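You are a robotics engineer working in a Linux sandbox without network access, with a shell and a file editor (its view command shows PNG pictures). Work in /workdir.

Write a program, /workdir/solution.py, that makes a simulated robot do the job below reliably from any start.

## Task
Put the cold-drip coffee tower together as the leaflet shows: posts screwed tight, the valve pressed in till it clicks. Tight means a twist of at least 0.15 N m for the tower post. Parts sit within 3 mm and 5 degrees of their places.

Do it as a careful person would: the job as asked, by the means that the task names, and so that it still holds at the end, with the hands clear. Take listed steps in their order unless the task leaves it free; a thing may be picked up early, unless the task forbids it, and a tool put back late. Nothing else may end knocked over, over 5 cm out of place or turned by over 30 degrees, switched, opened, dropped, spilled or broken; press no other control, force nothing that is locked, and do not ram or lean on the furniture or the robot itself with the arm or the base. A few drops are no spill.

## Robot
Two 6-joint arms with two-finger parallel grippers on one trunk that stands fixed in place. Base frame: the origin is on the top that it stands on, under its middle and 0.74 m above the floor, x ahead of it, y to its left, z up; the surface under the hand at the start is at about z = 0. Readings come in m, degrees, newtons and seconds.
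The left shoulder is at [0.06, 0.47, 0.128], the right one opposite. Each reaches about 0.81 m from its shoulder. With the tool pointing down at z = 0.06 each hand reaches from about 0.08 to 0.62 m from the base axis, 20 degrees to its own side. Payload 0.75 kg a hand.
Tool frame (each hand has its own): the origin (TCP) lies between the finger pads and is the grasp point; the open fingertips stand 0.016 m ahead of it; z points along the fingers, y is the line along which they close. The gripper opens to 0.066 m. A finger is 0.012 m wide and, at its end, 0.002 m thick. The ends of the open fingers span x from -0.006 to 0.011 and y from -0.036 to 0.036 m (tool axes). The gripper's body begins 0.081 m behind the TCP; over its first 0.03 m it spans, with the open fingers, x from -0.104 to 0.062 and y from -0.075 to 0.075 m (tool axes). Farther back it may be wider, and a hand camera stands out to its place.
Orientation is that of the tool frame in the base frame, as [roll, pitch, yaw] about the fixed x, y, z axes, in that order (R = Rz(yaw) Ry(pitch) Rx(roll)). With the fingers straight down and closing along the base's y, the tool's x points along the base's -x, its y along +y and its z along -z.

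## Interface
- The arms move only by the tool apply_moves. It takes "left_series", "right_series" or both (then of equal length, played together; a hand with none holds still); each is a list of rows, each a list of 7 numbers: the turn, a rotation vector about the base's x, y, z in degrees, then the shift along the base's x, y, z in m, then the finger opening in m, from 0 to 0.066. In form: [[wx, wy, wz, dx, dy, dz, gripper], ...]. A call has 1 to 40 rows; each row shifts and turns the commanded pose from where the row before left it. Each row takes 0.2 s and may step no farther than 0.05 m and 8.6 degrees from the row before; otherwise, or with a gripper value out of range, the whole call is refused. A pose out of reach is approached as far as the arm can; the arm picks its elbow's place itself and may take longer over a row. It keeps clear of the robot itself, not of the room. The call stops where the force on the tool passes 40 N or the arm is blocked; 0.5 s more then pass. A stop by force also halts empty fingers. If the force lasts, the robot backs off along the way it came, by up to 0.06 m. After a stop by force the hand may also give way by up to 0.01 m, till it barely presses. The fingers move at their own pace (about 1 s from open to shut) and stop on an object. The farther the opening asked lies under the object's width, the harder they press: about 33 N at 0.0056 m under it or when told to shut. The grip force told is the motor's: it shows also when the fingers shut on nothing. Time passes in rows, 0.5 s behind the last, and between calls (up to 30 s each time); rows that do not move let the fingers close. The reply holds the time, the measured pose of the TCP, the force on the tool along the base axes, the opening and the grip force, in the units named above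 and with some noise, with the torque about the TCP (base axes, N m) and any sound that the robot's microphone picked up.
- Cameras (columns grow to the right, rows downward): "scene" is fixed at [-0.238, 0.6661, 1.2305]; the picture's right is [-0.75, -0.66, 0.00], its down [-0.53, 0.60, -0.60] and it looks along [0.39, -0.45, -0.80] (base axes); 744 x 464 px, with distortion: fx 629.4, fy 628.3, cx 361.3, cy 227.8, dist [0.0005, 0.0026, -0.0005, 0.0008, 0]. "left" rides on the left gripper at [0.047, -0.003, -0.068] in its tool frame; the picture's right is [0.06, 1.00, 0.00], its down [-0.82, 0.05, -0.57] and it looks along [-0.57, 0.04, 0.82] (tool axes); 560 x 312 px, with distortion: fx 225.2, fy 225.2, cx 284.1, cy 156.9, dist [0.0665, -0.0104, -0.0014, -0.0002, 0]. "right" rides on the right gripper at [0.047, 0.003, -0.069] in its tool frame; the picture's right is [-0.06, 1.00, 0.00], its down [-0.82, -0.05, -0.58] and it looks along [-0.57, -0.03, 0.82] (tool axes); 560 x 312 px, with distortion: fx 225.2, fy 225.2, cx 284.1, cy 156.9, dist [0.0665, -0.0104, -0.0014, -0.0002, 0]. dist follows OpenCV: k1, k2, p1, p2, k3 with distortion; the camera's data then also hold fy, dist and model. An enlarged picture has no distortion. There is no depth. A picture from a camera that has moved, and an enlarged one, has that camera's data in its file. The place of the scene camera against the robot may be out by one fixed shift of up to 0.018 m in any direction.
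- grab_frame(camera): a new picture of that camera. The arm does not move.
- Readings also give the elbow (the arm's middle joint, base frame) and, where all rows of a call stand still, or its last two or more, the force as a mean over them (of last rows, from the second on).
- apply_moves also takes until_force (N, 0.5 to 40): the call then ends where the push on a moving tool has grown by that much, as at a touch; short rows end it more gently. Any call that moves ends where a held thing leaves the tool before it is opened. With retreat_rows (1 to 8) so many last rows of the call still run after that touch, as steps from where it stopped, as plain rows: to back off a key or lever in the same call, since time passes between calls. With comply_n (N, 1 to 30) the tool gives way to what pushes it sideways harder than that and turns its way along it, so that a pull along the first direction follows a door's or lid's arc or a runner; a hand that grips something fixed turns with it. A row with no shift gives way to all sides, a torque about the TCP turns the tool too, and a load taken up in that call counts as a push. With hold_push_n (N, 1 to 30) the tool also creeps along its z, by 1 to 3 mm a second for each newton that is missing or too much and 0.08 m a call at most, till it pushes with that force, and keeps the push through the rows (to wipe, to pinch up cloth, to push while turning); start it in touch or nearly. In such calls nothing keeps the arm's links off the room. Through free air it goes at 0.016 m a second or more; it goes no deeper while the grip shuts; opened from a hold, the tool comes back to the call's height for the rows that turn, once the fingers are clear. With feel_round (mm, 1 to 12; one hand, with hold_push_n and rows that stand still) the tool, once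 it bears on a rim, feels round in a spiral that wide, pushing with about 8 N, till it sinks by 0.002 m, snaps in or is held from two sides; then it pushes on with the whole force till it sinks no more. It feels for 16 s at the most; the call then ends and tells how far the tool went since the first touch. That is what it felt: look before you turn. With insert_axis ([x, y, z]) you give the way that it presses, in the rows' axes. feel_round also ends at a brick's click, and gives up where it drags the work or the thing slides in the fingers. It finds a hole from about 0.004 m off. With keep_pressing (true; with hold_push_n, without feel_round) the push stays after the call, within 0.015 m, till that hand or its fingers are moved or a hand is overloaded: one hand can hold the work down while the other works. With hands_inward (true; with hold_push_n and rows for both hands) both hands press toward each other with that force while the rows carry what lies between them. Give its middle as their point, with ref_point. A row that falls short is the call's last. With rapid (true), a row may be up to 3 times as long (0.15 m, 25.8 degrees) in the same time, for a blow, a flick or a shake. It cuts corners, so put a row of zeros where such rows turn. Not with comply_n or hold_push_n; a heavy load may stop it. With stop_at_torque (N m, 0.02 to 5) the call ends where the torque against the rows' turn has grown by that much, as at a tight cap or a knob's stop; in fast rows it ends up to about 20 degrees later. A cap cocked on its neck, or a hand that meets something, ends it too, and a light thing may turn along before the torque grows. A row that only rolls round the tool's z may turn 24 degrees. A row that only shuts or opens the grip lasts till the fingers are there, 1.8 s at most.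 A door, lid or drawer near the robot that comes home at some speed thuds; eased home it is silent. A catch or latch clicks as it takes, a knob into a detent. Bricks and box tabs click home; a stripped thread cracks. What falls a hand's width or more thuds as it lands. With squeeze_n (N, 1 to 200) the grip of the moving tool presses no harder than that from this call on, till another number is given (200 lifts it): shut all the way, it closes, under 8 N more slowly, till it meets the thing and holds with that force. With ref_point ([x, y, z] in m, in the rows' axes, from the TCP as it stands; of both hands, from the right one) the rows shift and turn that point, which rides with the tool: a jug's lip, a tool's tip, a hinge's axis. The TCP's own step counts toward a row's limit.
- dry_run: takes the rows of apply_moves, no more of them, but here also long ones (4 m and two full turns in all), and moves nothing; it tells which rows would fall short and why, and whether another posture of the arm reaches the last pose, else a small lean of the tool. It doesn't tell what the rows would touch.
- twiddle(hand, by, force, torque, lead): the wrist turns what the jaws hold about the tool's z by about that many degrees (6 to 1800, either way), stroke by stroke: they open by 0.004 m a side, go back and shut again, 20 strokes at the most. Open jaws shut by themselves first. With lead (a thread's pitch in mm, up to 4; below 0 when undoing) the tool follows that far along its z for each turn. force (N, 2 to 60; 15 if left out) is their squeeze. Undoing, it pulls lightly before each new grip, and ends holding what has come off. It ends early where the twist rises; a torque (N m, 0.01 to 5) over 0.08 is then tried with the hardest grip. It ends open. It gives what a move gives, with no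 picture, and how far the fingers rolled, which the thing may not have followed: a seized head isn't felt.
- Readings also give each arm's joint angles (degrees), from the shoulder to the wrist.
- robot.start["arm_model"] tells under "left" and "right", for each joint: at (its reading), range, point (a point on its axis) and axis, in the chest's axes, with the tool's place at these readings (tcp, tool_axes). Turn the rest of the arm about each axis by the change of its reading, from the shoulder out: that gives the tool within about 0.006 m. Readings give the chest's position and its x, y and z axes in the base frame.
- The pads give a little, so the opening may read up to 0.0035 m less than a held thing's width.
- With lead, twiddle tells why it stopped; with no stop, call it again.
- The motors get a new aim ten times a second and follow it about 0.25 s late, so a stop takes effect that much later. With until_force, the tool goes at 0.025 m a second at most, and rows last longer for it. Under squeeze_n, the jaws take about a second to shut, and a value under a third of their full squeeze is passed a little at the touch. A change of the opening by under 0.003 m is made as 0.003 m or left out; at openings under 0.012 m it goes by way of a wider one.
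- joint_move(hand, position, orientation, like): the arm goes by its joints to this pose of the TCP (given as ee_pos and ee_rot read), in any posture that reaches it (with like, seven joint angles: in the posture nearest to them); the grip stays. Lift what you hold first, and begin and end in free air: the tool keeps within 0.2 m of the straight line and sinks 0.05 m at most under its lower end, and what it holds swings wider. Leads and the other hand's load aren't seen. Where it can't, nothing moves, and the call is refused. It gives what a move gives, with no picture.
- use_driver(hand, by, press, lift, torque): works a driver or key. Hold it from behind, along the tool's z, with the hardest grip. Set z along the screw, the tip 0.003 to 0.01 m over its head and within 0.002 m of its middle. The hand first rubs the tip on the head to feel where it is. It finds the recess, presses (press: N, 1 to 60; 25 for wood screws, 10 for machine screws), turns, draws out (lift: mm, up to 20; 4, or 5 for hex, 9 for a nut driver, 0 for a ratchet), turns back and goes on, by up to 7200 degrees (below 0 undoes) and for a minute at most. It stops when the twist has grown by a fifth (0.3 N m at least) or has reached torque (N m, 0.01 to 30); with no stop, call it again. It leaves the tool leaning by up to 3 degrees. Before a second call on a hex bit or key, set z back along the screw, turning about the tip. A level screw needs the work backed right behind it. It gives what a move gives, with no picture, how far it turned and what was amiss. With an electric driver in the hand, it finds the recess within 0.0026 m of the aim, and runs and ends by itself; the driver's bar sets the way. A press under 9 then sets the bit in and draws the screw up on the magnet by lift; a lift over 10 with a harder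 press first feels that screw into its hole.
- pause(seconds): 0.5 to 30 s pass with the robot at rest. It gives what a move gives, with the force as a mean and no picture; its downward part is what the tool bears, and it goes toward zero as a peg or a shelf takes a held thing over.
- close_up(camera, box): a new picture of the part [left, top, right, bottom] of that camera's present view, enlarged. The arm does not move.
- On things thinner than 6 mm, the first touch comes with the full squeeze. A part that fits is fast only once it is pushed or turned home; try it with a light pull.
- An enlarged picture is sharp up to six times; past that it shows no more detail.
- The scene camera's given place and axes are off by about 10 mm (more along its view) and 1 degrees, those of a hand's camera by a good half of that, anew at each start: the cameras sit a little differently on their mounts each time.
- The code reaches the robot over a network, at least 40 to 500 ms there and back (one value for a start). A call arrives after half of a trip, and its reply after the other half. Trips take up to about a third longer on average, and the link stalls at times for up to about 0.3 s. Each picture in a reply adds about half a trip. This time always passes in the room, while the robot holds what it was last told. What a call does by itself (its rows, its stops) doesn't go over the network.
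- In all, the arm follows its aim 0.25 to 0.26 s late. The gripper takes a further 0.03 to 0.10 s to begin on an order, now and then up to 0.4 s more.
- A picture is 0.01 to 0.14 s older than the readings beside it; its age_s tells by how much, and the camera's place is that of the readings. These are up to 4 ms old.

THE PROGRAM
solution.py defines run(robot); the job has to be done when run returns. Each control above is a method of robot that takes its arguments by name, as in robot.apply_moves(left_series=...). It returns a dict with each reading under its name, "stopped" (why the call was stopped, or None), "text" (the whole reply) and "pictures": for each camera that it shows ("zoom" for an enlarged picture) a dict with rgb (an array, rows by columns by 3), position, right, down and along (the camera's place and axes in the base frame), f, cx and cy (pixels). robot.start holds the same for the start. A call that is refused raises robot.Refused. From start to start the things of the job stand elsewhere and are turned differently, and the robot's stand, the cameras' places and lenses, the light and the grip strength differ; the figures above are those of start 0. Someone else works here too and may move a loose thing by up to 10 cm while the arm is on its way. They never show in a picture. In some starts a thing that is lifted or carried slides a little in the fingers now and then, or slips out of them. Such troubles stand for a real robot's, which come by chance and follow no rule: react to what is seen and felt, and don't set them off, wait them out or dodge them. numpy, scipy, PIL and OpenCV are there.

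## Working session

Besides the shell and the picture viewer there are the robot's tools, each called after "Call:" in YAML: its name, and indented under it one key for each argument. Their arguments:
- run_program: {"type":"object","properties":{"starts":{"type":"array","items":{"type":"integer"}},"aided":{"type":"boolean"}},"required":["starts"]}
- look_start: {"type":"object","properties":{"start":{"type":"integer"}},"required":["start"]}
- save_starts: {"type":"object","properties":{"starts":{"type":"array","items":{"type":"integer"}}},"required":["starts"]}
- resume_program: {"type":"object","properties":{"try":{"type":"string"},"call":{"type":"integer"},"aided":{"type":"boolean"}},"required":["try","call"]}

Start 0 reads:
clock: 0.0
left_ee_pos: [0.2889, 0.0266, 0.2287]
left_ee_rot: [179.4, -0.3, 179.9]
left_force: [0.3, 0.0, -0.6]
left_ft_torque: [0.01, 0.01, -0.04]
left_gripper_width: 0.066
left_grasp_force: 0.0
left_joint angles: [62.7, 32.9, 0.0, 41.5, 0.0, 106.3, 62.6]
left_elbow: [0.158, 0.2812, 0.3481]
right_ee_pos: [0.3105, -0.2803, 0.278]
right_ee_rot: [-179.6, -0.5, -179.9]
right_force: [-0.2, 0.2, 0.0]
right_ft_torque: [-0.01, 0.0, -0.03]
right_gripper_width: 0.066
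right_grasp_force: 0.0
right_joint angles: [37.1, -7.5, 0.0, 89.0, 0.0, 99.2, 37.0]
right_elbow: [0.0761, -0.4579, 0.433]
chest position: [0.0, -0.0, 0.1281]
chest axes: [[1.0, 0.0, 0.0], [0.0, 1.0, 0.0], [0.0, 0.0, 1.0]]
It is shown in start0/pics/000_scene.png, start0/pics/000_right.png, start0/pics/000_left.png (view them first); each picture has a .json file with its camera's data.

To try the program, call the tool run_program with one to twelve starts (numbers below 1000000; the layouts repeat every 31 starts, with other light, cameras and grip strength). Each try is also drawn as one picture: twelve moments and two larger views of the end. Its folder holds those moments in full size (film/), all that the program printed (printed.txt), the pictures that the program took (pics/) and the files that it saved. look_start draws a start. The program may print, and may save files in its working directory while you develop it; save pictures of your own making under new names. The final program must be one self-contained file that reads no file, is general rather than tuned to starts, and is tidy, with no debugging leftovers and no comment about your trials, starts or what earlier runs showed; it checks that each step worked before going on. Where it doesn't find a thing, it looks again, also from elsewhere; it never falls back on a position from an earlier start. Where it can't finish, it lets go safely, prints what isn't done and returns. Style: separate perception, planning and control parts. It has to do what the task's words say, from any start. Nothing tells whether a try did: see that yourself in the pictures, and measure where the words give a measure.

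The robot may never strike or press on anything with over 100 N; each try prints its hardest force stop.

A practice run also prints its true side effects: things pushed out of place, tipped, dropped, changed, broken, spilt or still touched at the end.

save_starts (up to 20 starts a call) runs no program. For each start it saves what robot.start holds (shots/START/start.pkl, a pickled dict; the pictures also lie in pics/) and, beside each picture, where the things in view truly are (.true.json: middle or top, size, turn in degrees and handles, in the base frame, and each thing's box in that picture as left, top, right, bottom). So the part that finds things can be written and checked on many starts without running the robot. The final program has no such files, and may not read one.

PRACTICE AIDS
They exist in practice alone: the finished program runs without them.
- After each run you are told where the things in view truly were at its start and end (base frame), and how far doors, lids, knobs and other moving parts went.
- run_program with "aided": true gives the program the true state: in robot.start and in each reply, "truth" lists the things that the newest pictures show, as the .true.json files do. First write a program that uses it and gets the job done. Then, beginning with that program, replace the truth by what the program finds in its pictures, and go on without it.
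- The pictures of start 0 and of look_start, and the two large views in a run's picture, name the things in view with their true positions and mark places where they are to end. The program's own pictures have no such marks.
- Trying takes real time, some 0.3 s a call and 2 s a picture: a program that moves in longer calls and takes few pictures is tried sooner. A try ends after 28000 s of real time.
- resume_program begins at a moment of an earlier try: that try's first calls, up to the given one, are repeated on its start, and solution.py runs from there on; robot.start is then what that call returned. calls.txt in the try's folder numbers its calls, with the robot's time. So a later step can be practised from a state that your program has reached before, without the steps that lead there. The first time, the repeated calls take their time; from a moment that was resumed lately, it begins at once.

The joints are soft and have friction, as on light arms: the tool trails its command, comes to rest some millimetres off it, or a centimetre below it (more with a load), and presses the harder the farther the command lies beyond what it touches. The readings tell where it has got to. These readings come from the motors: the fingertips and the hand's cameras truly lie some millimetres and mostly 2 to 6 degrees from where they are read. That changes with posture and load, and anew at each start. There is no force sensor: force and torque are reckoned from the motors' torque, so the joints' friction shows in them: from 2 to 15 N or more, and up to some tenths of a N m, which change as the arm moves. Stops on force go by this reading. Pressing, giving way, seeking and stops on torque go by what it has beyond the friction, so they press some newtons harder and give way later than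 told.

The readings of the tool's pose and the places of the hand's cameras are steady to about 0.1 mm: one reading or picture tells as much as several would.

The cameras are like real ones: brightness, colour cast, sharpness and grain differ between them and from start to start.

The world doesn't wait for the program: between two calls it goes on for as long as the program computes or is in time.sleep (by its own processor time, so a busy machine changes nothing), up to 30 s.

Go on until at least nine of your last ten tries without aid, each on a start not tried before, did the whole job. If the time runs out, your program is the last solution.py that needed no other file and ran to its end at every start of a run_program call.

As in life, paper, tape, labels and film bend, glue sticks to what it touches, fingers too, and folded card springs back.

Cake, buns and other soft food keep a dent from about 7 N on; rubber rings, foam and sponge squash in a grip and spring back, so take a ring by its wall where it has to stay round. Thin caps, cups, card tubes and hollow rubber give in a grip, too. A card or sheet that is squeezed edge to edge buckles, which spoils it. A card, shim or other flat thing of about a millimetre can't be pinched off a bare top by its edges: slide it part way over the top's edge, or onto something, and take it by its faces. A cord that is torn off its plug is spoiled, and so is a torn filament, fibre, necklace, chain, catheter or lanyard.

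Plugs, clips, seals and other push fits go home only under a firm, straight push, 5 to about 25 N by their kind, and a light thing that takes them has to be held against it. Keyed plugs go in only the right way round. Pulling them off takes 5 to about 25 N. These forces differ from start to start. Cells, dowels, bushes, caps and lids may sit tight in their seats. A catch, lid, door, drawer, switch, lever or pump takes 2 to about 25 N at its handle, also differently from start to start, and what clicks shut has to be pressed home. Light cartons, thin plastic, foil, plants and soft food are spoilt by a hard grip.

```bash
cd /workdir; ls -laR . | head -50; for f in start0/pics/*.json; do echo $f; cat $f; echo; done; nproc; free -g; python3 -c "import numpy, scipy, cv2, PIL; print(numpy.__version__, scipy.__version__, cv2.__version__, PIL.__version__)"; python3 --version
```

```text
.:
total 16
drwxr-xr-x  4 agent agent 4096 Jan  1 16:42 .
drwxr-xr-x 22 root  root  4096 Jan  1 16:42 ..
drwxr-xr-x  2 agent agent 4096 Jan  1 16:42 pics
drwxr-xr-x  3 agent agent 4096 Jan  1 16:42 start0

./pics:
total 8
drwxr-xr-x 2 agent agent 4096 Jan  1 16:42 .
drwxr-xr-x 4 agent agent 4096 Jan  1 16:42 ..

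./start0:
total 12
drwxr-xr-x 3 agent agent 4096 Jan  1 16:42 .
drwxr-xr-x 4 agent agent 4096 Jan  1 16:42 ..
drwxr-xr-x 2 agent agent 4096 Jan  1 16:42 pics

./start0/pics:
total 956
drwxr-xr-x 2 agent agent   4096 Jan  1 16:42 .
drwxr-xr-x 3 agent agent   4096 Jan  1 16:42 ..
-rw-r--r-- 1 agent agent    273 Jan  1  1970 000_left.json
-rw-r--r-- 1 agent agent 218004 Jan  1  1970 000_left.png
-rw-r--r-- 1 agent agent    277 Jan  1  1970 000_right.json
-rw-r--r-- 1 agent agent 245244 Jan  1  1970 000_right.png
-rw-r--r-- 1 agent agent    276 Jan  1  1970 000_scene.json
-rw-r--r-- 1 agent agent 490274 Jan  1  1970 000_scene.png
start0/pics/000_left.json
{"position": [0.242, 0.0218, 0.2968], "right": [-0.0566, 0.9983, 0.0117], "down": [0.8192, 0.0397, 0.5722], "along": [0.5708, 0.042, -0.82], "f": 225.2, "cx": 284.1, "cy": 156.9, "fy": 225.2, "dist": [0.0665, -0.0104, -0.0014, -0.0002, 0], "model": "radial", "age_s": 0.05}
start0/pics/000_right.json
{"position": [0.2632, -0.2773, 0.3467], "right": [0.061, 0.9981, -0.0063], "down": [0.8206, -0.0465, 0.5697], "along": [0.5684, -0.04, -0.8218], "f": 225.2, "cx": 284.1, "cy": 156.9, "fy": 225.2, "dist": [0.0665, -0.0104, -0.0014, -0.0002, 0], "model": "radial", "age_s": 0.02}
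start0/pics/000_scene.json
{"position": [-0.238, 0.6661, 1.2305], "right": [-0.7536, -0.6574, 0.0], "down": [-0.5274, 0.6045, -0.597], "along": [0.3924, -0.4499, -0.8022], "f": 629.4, "cx": 361.3, "cy": 227.8, "fy": 628.3, "dist": [0.0005, 0.0026, -0.0005, 0.0008, 0], "model": "radial", "age_s": 0.067}
2
               total        used        free      shared  buff/cache   available
Mem:               3           0           3           0           0           3
Swap:              0           0           0
2.3.5 1.16.1 4.12.0 12.3.0
Python 3.13.15
```

View /workdir/start0/pics/000_scene.png

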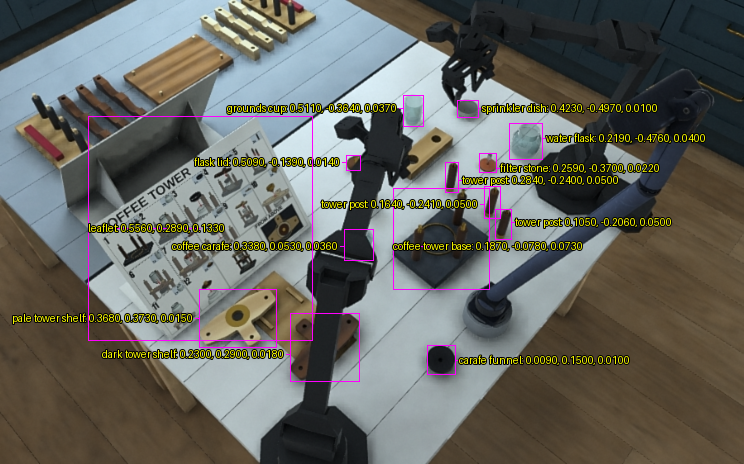

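View /workdir/start0/pics/000_right.png

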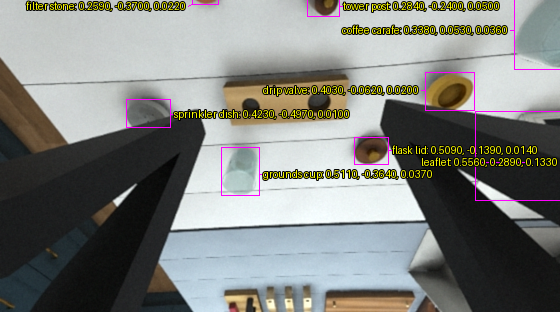

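View /workdir/start0/pics/000_left.png

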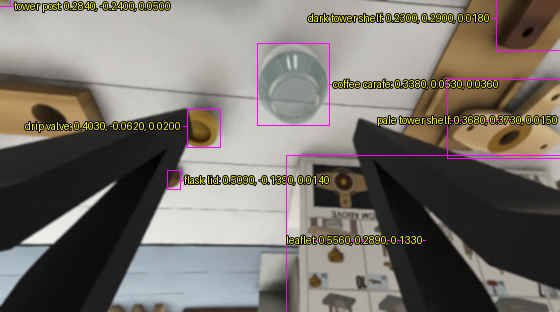

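Call:
save_starts:
  starts: [0,1,2,3,4,5,6,7,8,9,10,11,12,13,14,15,16,17,18,19]

```text
shots/0: start.pkl, pics/000_scene.true.json, pics/000_right.true.json, pics/000_left.true.json
shots/1: start.pkl, pics/000_scene.true.json, pics/000_right.true.json, pics/000_left.true.json
shots/2: start.pkl, pics/000_scene.true.json, pics/000_right.true.json, pics/000_left.true.json
shots/3: start.pkl, pics/000_scene.true.json, pics/000_right.true.json, pics/000_left.true.json
shots/4: start.pkl, pics/000_scene.true.json, pics/000_right.true.json, pics/000_left.true.json
shots/5: start.pkl, pics/000_scene.true.json, pics/000_right.true.json, pics/000_left.true.json
shots/6: start.pkl, pics/000_scene.true.json, pics/000_right.true.json, pics/000_left.true.json
shots/7: start.pkl, pics/000_scene.true.json, pics/000_right.true.json, pics/000_left.true.json
shots/8: start.pkl, pics/000_scene.true.json, pics/000_right.true.json, pics/000_left.true.json
shots/9: start.pkl, pics/000_scene.true.json, pics/000_right.true.json, pics/000_left.true.json
shots/10: start.pkl, pics/000_scene.true.json, pics/000_right.true.json, pics/000_left.true.json
shots/11: start.pkl, pics/000_scene.true.json, pics/000_right.true.json, pics/000_left.true.json
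shots/12: start.pkl, pics/000_scene.true.json, pics/000_right.true.json, pics/000_left.true.json
shots/13: start.pkl, pics/000_scene.true.json, pics/000_right.true.json, pics/000_left.true.json
shots/14: start.pkl, pics/000_scene.true.json, pics/000_right.true.json, pics/000_left.true.json
shots/15: start.pkl, pics/000_scene.true.json, pics/000_right.true.json, pics/000_left.true.json
shots/16: start.pkl, pics/000_scene.true.json, pics/000_right.true.json, pics/000_left.true.json
shots/17: start.pkl, pics/000_scene.true.json, pics/000_right.true.json, pics/000_left.true.json
shots/18: start.pkl, pics/000_scene.true.json, pics/000_right.true.json, pics/000_left.true.json
shots/19: start.pkl, pics/000_scene.true.json, pics/000_right.true.json, pics/000_left.true.json
```

```bash
cd /workdir; ls -R shots | head -40; cat shots/0/pics/*scene*.true.json
```

```text
shots:
0
1
10
11
12
13
14
15
16
17
18
19
2
3
4
5
6
7
8
9

shots/0:
pics
start.pkl

shots/0/pics:
000_left.json
000_left.png
000_left.true.json
000_right.json
000_right.png
000_right.true.json
000_scene.json
000_scene.png
000_scene.true.json

shots/1:
pics
start.pkl
{"time_s": 0.0, "things": [{"name": "coffee tower base", "centre": [0.187, -0.078, 0.073], "size": [0.19, 0.133, 0.146], "yaw": 87.0, "tilt": 0, "foot_top_z": [0.0, 0.146], "box": [393, 188, 489, 289]}, {"name": "coffee carafe", "centre": [0.338, 0.053, 0.036], "size": [0.082, 0.082, 0.072], "yaw": 118.0, "tilt": 0, "foot_top_z": [0.0, 0.072], "box": [344, 229, 373, 260]}, {"name": "carafe funnel", "centre": [0.009, 0.15, 0.01], "size": [0.058, 0.058, 0.02], "yaw": -9.0, "tilt": 0, "foot_top_z": [0.0, 0.02], "box": [427, 345, 455, 374]}, {"name": "dark tower shelf", "centre": [0.23, 0.29, 0.018], "size": [0.176, 0.106, 0.012], "yaw": -90.0, "tilt": 0, "foot_top_z":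 [0.012, 0.024], "box": [290, 313, 359, 381]}, {"name": "pale tower shelf", "centre": [0.368, 0.373, 0.015], "size": [0.176, 0.106, 0.012], "yaw": 77.0, "tilt": 6, "foot_top_z": [0.0, 0.029], "box": [199, 289, 276, 347]}, {"name": "grounds cup", "centre": [0.511, -0.364, 0.037], "size": [0.054, 0.054, 0.074], "yaw": -118.0, "tilt": 0, "foot_top_z": [0.0, 0.074], "box": [403, 95, 423, 126]}, {"name": "filter stone", "centre": [0.259, -0.37, 0.022], "size": [0.046, 0.046, 0.043], "yaw": -27.0, "tilt": 0, "foot_top_z": [0.0, 0.043], "box": [479, 153, 496, 172]}, {"name": "sprinkler dish", "centre": [0.423, -0.497, 0.01], "size": [0.058, 0.058, 0.02], "yaw": -168.0, "tilt": 0, "foot_top_z": [0.0, 0.02], "box": [457, 100, 478, 117]}, {"name": "water flask", "centre": [0.219, -0.476, 0.04], "size": [0.076, 0.076, 0.08], "yaw": -95.0, "tilt": 0, "foot_top_z": [0.0, 0.08], "box": [509, 123, 542, 159]}, {"name": "flask lid", "centre": [0.509, -0.139, 0.014], "size": [0.056, 0.056, 0.027], "yaw": 76.0, "tilt": 0, "foot_top_z": [0.0, 0.027], "box": [346, 155, 360, 170]}, {"name": "tower post", "centre": [0.105, -0.206, 0.05], "size": [0.022, 0.022, 0.1], "yaw": -84.0, "tilt": 0, "foot_top_z": [0.0, 0.1], "box": [495, 209, 511, 239]}, {"name": "tower post", "centre": [0.284, -0.24, 0.05], "size": [0.022, 0.022, 0.1], "yaw": -70.0, "tilt": 0, "foot_top_z": [0.0, 0.1], "box": [445, 162, 458, 192]}, {"name": "tower post", "centre": [0.164, -0.241, 0.05], "size": [0.022, 0.022, 0.1], "yaw": -111.0, "tilt": 0, "foot_top_z": [0.0, 0.1], "box": [484, 186, 500, 218]}, {"name": "drip valve", "centre": [0.403, -0.062, 0.02], "size": [0.048, 0.048, 0.04], "yaw": 23.0, "tilt": 0, "foot_top_z": [0.0, 0.04]}, {"name": "leaflet", "centre": [0.556, 0.289, 0.133], "size": [0.42, 0.193, 0.265], "yaw":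 -91.0, "tilt": 0, "foot_top_z": [0.0, 0.265], "box": [88, 116, 312, 340]}]}
```

```bash
cd /workdir; cat > solution.py <<'EOF'
import numpy as np
def run(robot):
    print(robot.start.keys())
    print(robot.start["text"])
    print(robot.start["arm_model"])
    # move left arm out of the way
    r = robot.apply_moves(left_series=[[0,0,0,-0.01,-0.0,0.03,0.066]]*5)
    print(r["text"])
    print(r.keys())
    for box in ([88,110,320,345],[95,150,215,260],[120,220,240,330],[180,115,300,215],[200,180,320,290],[385,150,525,295],[190,260,370,390],[390,85,550,180]):
        r = robot.close_up(camera="scene", box=box)
        print(r["text"])
        z = r["pictures"]["zoom"]
        print({k:(v if k!="rgb" else v.shape) for k,v in z.items()})
EOF
python3 -c "
import pickle
d=pickle.load(open('shots/0/start.pkl','rb'))
for k,v in d.items():
    if k!='pictures': print(k, v)
for k,v in d['pictures'].items(): print(k, {a:(b if a!='rgb' else b.shape) for a,b in v.items()})
"
```

```text
stopped None
text clock: 0.0
left_ee_pos: [0.2889, 0.0266, 0.2287]
left_ee_rot: [179.4, -0.3, 179.9]
left_force: [0.3, 0.0, -0.6]
left_ft_torque: [0.01, 0.01, -0.04]
left_gripper_width: 0.066
left_grasp_force: 0.0
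left_joint angles: [62.7, 32.9, 0.0, 41.5, 0.0, 106.3, 62.6]
left_elbow: [0.158, 0.2812, 0.3481]
right_ee_pos: [0.3105, -0.2803, 0.278]
right_ee_rot: [-179.6, -0.5, -179.9]
right_force: [-0.2, 0.2, 0.0]
right_ft_torque: [-0.01, 0.0, -0.03]
right_gripper_width: 0.066
right_grasp_force: 0.0
right_joint angles: [37.1, -7.5, 0.0, 89.0, 0.0, 99.2, 37.0]
right_elbow: [0.0761, -0.4579, 0.433]
chest position: [0.0, -0.0, 0.1281]
chest axes: [[1.0, 0.0, 0.0], [0.0, 1.0, 0.0], [0.0, 0.0, 1.0]]
clock 0.0
left_ee_pos [0.2889, 0.0266, 0.2287]
left_ee_rot [179.4, -0.3, 179.9]
left_force [0.3, 0.0, -0.6]
left_ft_torque [0.01, 0.01, -0.04]
left_gripper_width 0.066
left_grasp_force 0.0
left_joint angles [62.7, 32.9, 0.0, 41.5, 0.0, 106.3, 62.6]
left_elbow [0.158, 0.2812, 0.3481]
right_ee_pos [0.3105, -0.2803, 0.278]
right_ee_rot [-179.6, -0.5, -179.9]
right_force [-0.2, 0.2, 0.0]
right_ft_torque [-0.01, 0.0, -0.03]
right_gripper_width 0.066
right_grasp_force 0.0
right_joint angles [37.1, -7.5, 0.0, 89.0, 0.0, 99.2, 37.0]
right_elbow [0.0761, -0.4579, 0.433]
chest position [0.0, -0.0, 0.1281]
chest axes [[1.0, 0.0, 0.0], [0.0, 1.0, 0.0], [0.0, 0.0, 1.0]]
arm_model {'left': {'at': [62.69, 32.85, 0.0, 41.53, 0.03, 106.33, 62.59], 'range': [[-175.0, 175.0], [-104.0, 70.0], [0.0, 0.0], [2.0, 178.0], [-175.0, 175.0], [-105.0, 126.0], [-175.0, 175.0]], 'point': [[0.06, 0.47, -0.048], [0.06, 0.47, 0.0], [0.06, 0.47, 0.0], [0.1576, 0.281, 0.2198], [0.246, 0.1098, 0.2736], [0.2902, 0.0242, 0.3005], [0.2896, 0.0254, 0.1958]], 'axis': [[0.0, 0.0, -1.0], [0.8885, 0.4589, 0.0], [0.0, 0.0, 0.0], [0.8885, 0.4589, 0.0], [-0.4419, 0.8557, -0.2692], [0.8886, 0.4587, -0.0006], [0.0062, -0.0108, 0.9999]], 'slides': [False, False, False, False, False, False, False], 'tcp': [0.289, 0.0264, 0.1008], 'tool_axes':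 [[-1.0, 0.0011, 0.0054], [0.0011, 0.9999, 0.0108], [-0.0054, 0.0108, -0.9999]]}, 'right': {'at': [37.14, -7.51, 0.0, 88.98, 0.0, 99.17, 37.04], 'range': [[-175.0, 175.0], [-104.0, 70.0], [0.0, 0.0], [2.0, 178.0], [-175.0, 175.0], [-105.0, 126.0], [-175.0, 175.0]], 'point': [[0.06, -0.47, -0.048], [0.06, -0.47, 0.0], [0.06, -0.47, 0.0], [0.0758, -0.458, 0.3052], [0.2335, -0.3386, 0.3349], [0.3123, -0.2789, 0.3498], [0.3114, -0.2796, 0.245]], 'axis': [[0.0, 0.0, 1.0], [-0.6038, 0.7971, 0.0], [0.0, 0.0, 0.0], [-0.6038, 0.7971, 0.0], [0.7883, 0.5971, 0.1484], [-0.6038, 0.7971, 0.0001], [-0.0089, -0.0066, -0.9999]], 'slides': [False, False, False, False, False, False, False], 'tcp': [0.3106, -0.2802, 0.15], 'tool_axes': [[-1.0, -0.001, 0.0081], [-0.001, 1.0, -0.0066], [-0.0081, -0.0066, -0.9999]]}}
scene {'position': array([-0.238 ,  0.6661,  1.2305]), 'right': array([-0.7536, -0.6574,  0.    ]), 'down': array([-0.5274,  0.6045, -0.597 ]), 'along': array([ 0.3924, -0.4499, -0.8022]), 'f': 629.4, 'cx': 361.3, 'cy': 227.8, 'fy': 628.3, 'dist': array([ 0.0005,  0.0026, -0.0005,  0.0008,  0.    ]), 'model': 'radial', 'age_s': 0.067, 'rgb': (464, 744, 3)}
right {'position': array([ 0.2632, -0.2773,  0.3467]), 'right': array([ 0.061 ,  0.9981, -0.0063]), 'down': array([ 0.8206, -0.0465,  0.5697]), 'along': array([ 0.5684, -0.04  , -0.8218]), 'f': 225.2, 'cx': 284.1, 'cy': 156.9, 'fy': 225.2, 'dist': array([ 0.0665, -0.0104, -0.0014, -0.0002,  0.    ]), 'model': 'radial', 'age_s': 0.02, 'rgb': (312, 560, 3)}
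left {'position': array([0.242 , 0.0218, 0.2968]), 'right': array([-0.0566,  0.9983,  0.0117]), 'down': array([0.8192, 0.0397, 0.5722]), 'along': array([ 0.5708,  0.042 , -0.82  ]), 'f': 225.2, 'cx': 284.1, 'cy': 156.9, 'fy': 225.2, 'dist': array([ 0.0665, -0.0104, -0.0014, -0.0002,  0.    ]), 'model': 'radial', 'age_s': 0.05, 'rgb': (312, 560, 3)}
```

Call:
run_program:
  starts: [0]
  aided: true

```text
start 0: the program ran to its end; ended at 4 s after 9 calls; force stops 0; side effects: none; picture: runs/002_start0/film.png
truly, at the start (base frame, m): coffee tower base middle [0.187, -0.078, 0.073], turned 87.0 degrees; coffee carafe middle [0.338, 0.053, 0.036], turned 118.0 degrees; carafe funnel middle [0.009, 0.15, 0.01], turned -9.0 degrees; dark tower shelf middle [0.23, 0.29, 0.018], turned -90.0 degrees; pale tower shelf middle [0.368, 0.373, 0.015], turned 77.0 degrees; grounds cup middle [0.511, -0.364, 0.037], turned -118.0 degrees; filter stone middle [0.259, -0.37, 0.022], turned -27.0 degrees; sprinkler dish middle [0.423, -0.497, 0.01], turned -168.0 degrees; water flask middle [0.219, -0.476, 0.04], turned -95.0 degrees; flask lid middle [0.509, -0.139, 0.014], turned 76.0 degrees; tower post middle [0.105, -0.206, 0.05], turned -84.0 degrees; tower post middle [0.284, -0.24, 0.05], turned -70.0 degrees; tower post middle [0.164, -0.241, 0.05], turned -111.0 degrees; drip valve middle [0.403, -0.062, 0.02], turned 23.0 degrees; leaflet middle [0.556, 0.289, 0.133], turned -91.0 degrees
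truly, at the end (base frame, m): coffee tower base middle [0.187, -0.078, 0.073], turned 87.0 degrees; coffee carafe middle [0.338, 0.053, 0.036], turned 118.0 degrees; carafe funnel middle [0.009, 0.15, 0.01], turned -9.0 degrees; dark tower shelf middle [0.23, 0.29, 0.018], turned -90.0 degrees; pale tower shelf middle [0.368, 0.373, 0.015], turned 77.0 degrees; grounds cup middle [0.511, -0.364, 0.037], turned -118.0 degrees; filter stone middle [0.259, -0.37, 0.022], turned -27.0 degrees; sprinkler dish middle [0.423, -0.497, 0.01], turned -168.0 degrees; water flask middle [0.219, -0.476, 0.04], turned -95.0 degrees; flask lid middle [0.509, -0.139, 0.014], turned 76.0 degrees; tower post middle [0.105, -0.206, 0.05], turned -84.0 degrees; tower post middle [0.284, -0.24, 0.05], turned -70.0 degrees; tower post middle [0.164, -0.241, 0.05], turned -111.0 degrees; drip valve middle [0.403, -0.062, 0.02], turned 23.0 degrees; leaflet middle [0.556, 0.289, 0.133], turned -91.0 degrees
chest position', 'chest axes', 'truth', 'pictures'])
1.96 times; it has an f, cx and cy of its own
{'position': array([-0.238 ,  0.6661,  1.2305]), 'right': array([-0.7536, -0.6574,  0.    ]), 'down': array([-0.5274,  0.6045, -0.597 ]), 'along': array([ 0.3924, -0.4499, -0.8022]), 'f': 1234.1, 'cx': 680.6, 'cy': 231.2, 'age_s': 0.06, 'rgb': (462, 744, 3)}
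4.19 times; it has an f, cx and cy of its own
{'position': array([-0.238 ,  0.6661,  1.2305]), 'right': array([-0.7536, -0.6574,  0.    ]), 'down': array([-0.5274,  0.6045, -0.597 ]), 'along': array([ 0.3924, -0.4499, -0.8022]), 'f': 2635.8, 'cx': 1236.4, 'cy': 326.2, 'age_s': 0.07, 'rgb': (462, 744, 3)}
4.19 times; it has an f, cx and cy of its own
{'position': array([-0.238 ,  0.6661,  1.2305]), 'right': array([-0.7536, -0.6574,  0.    ]), 'down': array([-0.5274,  0.6045, -0.597 ]), 'along': array([ 0.3924, -0.4499, -0.8022]), 'f': 2635.8, 'cx': 1131.8, 'cy': 32.5, 'age_s': 0.049, 'rgb': (462, 744, 3)}
4.61 times; it has an f, cx and cy of its own
{'position': array([-0.238 ,  0.6661,  1.2305]), 'right': array([-0.7536, -0.6574,  0.    ]), 'down': array([-0.5274,  0.6045, -0.597 ]), 'along': array([ 0.3924, -0.4499, -0.8022]), 'f': 2901.4, 'cx': 931.3, 'cy': 520.8, 'age_s': 0.065, 'rgb': (462, 744, 3)}
4.19 times; it has an f, cx and cy of its own
{'position': array([-0.238 ,  0.6661,  1.2305]), 'right': array([-0.7536, -0.6574,  0.    ]), 'down': array([-0.5274,  0.6045, -0.597 ]), 'along': array([ 0.3924, -0.4499, -0.8022]), 'f': 2635.8, 'cx': 796.3, 'cy': 200.5, 'age_s': 0.091, 'rgb': (462, 744, 3)}
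3.18 times; it has an f, cx and cy of its own
{'position': array([-0.238 ,  0.6661,  1.2305]), 'right': array([-0.7536, -0.6574,  0.    ]), 'down': array([-0.5274,  0.6045, -0.597 ]), 'along': array([ 0.3924, -0.4499, -0.8022]), 'f': 2000.9, 'cx': 74.2, 'cy': 247.6, 'age_s': 0.09, 'rgb': (462, 744, 3)}
3.54 times; it has an f, cx and cy of its own
{'position': array([-0.238 ,  0.6661,  1.2305]), 'right': array([-0.7536, -0.6574,  0.    ]), 'down': array([-0.5274,  0.6045, -0.597 ]), 'along': array([ 0.3924, -0.4499, -0.8022]), 'f': 2229.4, 'cx': 660.2, 'cy': -114.3, 'age_s': 0.049, 'rgb': (462, 744, 3)}
4.65 times; it has an f, cx and cy of its own
{'position': array([-0.238 ,  0.6661,  1.2305]), 'right': array([-0.7536, -0.6574,  0.    ]), 'down': array([-0.5274,  0.6045, -0.597 ]), 'along': array([ 0.3924, -0.4499, -0.8022]), 'f': 2928.5, 'cx': -133.3, 'cy': 674.6, 'age_s': 0.108, 'rgb': (462, 744, 3)}
```

```bash
cd /workdir; ls -R runs; cat runs/002_start0/calls.txt; head -c 3000 runs/002_start0/printed.txt
```

```text
runs:
002_start0

runs/002_start0:
calls.txt
film
film.png
pics
printed.txt
solution.py

runs/002_start0/film:
00_0s.png
01_0s.png
02_0s.png
03_0s.png
04_0s.png
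05_0s.png
06_4s.png
07_4s.png
08_4s.png
09_4s.png
10_4s.png
11_4s.png

runs/002_start0/pics:
000_left.json
000_left.png
000_right.json
000_right.png
000_scene.json
000_scene.png
002_zoom.json
002_zoom.png
003_zoom.json
003_zoom.png
004_zoom.json
004_zoom.png
005_zoom.json
005_zoom.png
006_zoom.json
006_zoom.png
007_zoom.json
007_zoom.png
008_zoom.json
008_zoom.png
009_zoom.json
009_zoom.png
1 1.1 s apply_moves
2 1.3 s close_up
3 1.7 s close_up
4 2.1 s close_up
5 2.5 s close_up
6 2.8 s close_up
7 3.2 s close_up
8 3.6 s close_up
9 4.0 s close_up
dict_keys(['stopped', 'text', 'clock', 'left_ee_pos', 'left_ee_rot', 'left_force', 'left_ft_torque', 'left_gripper_width', 'left_grasp_force', 'left_joint angles', 'left_elbow', 'right_ee_pos', 'right_ee_rot', 'right_force', 'right_ft_torque', 'right_gripper_width', 'right_grasp_force', 'right_joint angles', 'right_elbow', 'chest position', 'chest axes', 'truth', 'pictures', 'arm_model'])
clock: 0.0
left_ee_pos: [0.2889, 0.0266, 0.2287]
left_ee_rot: [179.4, -0.3, 179.9]
left_force: [0.3, 0.0, -0.6]
left_ft_torque: [0.01, 0.01, -0.04]
left_gripper_width: 0.066
left_grasp_force: 0.0
left_joint angles: [62.7, 32.9, 0.0, 41.5, 0.0, 106.3, 62.6]
left_elbow: [0.158, 0.2812, 0.3481]
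right_ee_pos: [0.3105, -0.2803, 0.278]
right_ee_rot: [-179.6, -0.5, -179.9]
right_force: [-0.2, 0.2, 0.0]
right_ft_torque: [-0.01, 0.0, -0.03]
right_gripper_width: 0.066
right_grasp_force: 0.0
right_joint angles: [37.1, -7.5, 0.0, 89.0, 0.0, 99.2, 37.0]
right_elbow: [0.0761, -0.4579, 0.433]
chest position: [0.0, -0.0, 0.1281]
chest axes: [[1.0, 0.0, 0.0], [0.0, 1.0, 0.0], [0.0, 0.0, 1.0]]
{'left': {'at': [62.69, 32.85, 0.0, 41.53, 0.03, 106.33, 62.59], 'range': [[-175.0, 175.0], [-104.0, 70.0], [0.0, 0.0], [2.0, 178.0], [-175.0, 175.0], [-105.0, 126.0], [-175.0, 175.0]], 'point': [[0.06, 0.47, -0.048], [0.06, 0.47, 0.0], [0.06, 0.47, 0.0], [0.1576, 0.281, 0.2198], [0.246, 0.1098, 0.2736], [0.2902, 0.0242, 0.3005], [0.2896, 0.0254, 0.1958]], 'axis': [[0.0, 0.0, -1.0], [0.8885, 0.4589, 0.0], [0.0, 0.0, 0.0], [0.8885, 0.4589, 0.0], [-0.4419, 0.8557, -0.2692], [0.8886, 0.4587, -0.0006], [0.0062, -0.0108, 0.9999]], 'slides': [False, False, False, False, False, False, False], 'tcp': [0.289, 0.0264, 0.1008], 'tool_axes': [[-1.0, 0.0011, 0.0054], [0.0011, 0.9999, 0.0108], [-0.0054, 0.0108, -0.9999]]}, 'right': {'at': [37.14, -7.51, 0.0, 88.98, 0.0, 99.17, 37.04], 'range': [[-175.0, 175.0], [-104.0, 70.0], [0.0, 0.0], [2.0, 178.0], [-175.0, 175.0], [-105.0, 126.0], [-175.0, 175.0]], 'point': [[0.06, -0.47, -0.048], [0.06, -0.47, 0.0], [0.06, -0.47, 0.0], [0.0758, -0.458, 0.3052], [0.2335, -0.3386, 0.3349], [0.3123, -0.2789, 0.3498], [0.3114, -0.2796, 0.245]], 'axis': [[0.0, 0.0, 1.0], [-0.6038, 0.7971, 0.0], [0.0, 0.0, 0.0], [-0.6038, 0.7971, 0.0], [0.7883, 0.5971, 0.1484], [-0.6038, 0.7971, 0.0001], [-0.0089, -0.0066, -0.9999]], 'slides': [False, False, False, False, False, False, False], 'tcp': [0.3106, -0.2802, 0.15], 'tool_axes': [[-1.0, -0.001, 0.0081], [-0.001, 1.0, -0.0066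], [-0.0081, -0.0066, -0.9999]]}}
clock: 1.1
left_ee_pos: [0.2743, 0.0287, 0.2833]
left_ee_rot: [-179.9, 0.0, -180.0]
left_force: [-1.4, 5.3, -1.1]
left_ft_torque: [-0.13, -0.09, 0.0]
left_gripper_width: 0.066
left_grasp_force: 0.1
left_joint angles: [64.1, 40.5, 0.0, 15.9, 0.1, 123.4, 64.1]
left_elbow: [0.165, 0.254, 0.3171]
left hand out of reach, approached as far as the arm can: row 2 (row 2: joint 5 at its end (1 is at the shoulder); short by 0.011 m and 0.0 degrees)
right_ee_pos: [0.3105, -0.2803, 0.278
```

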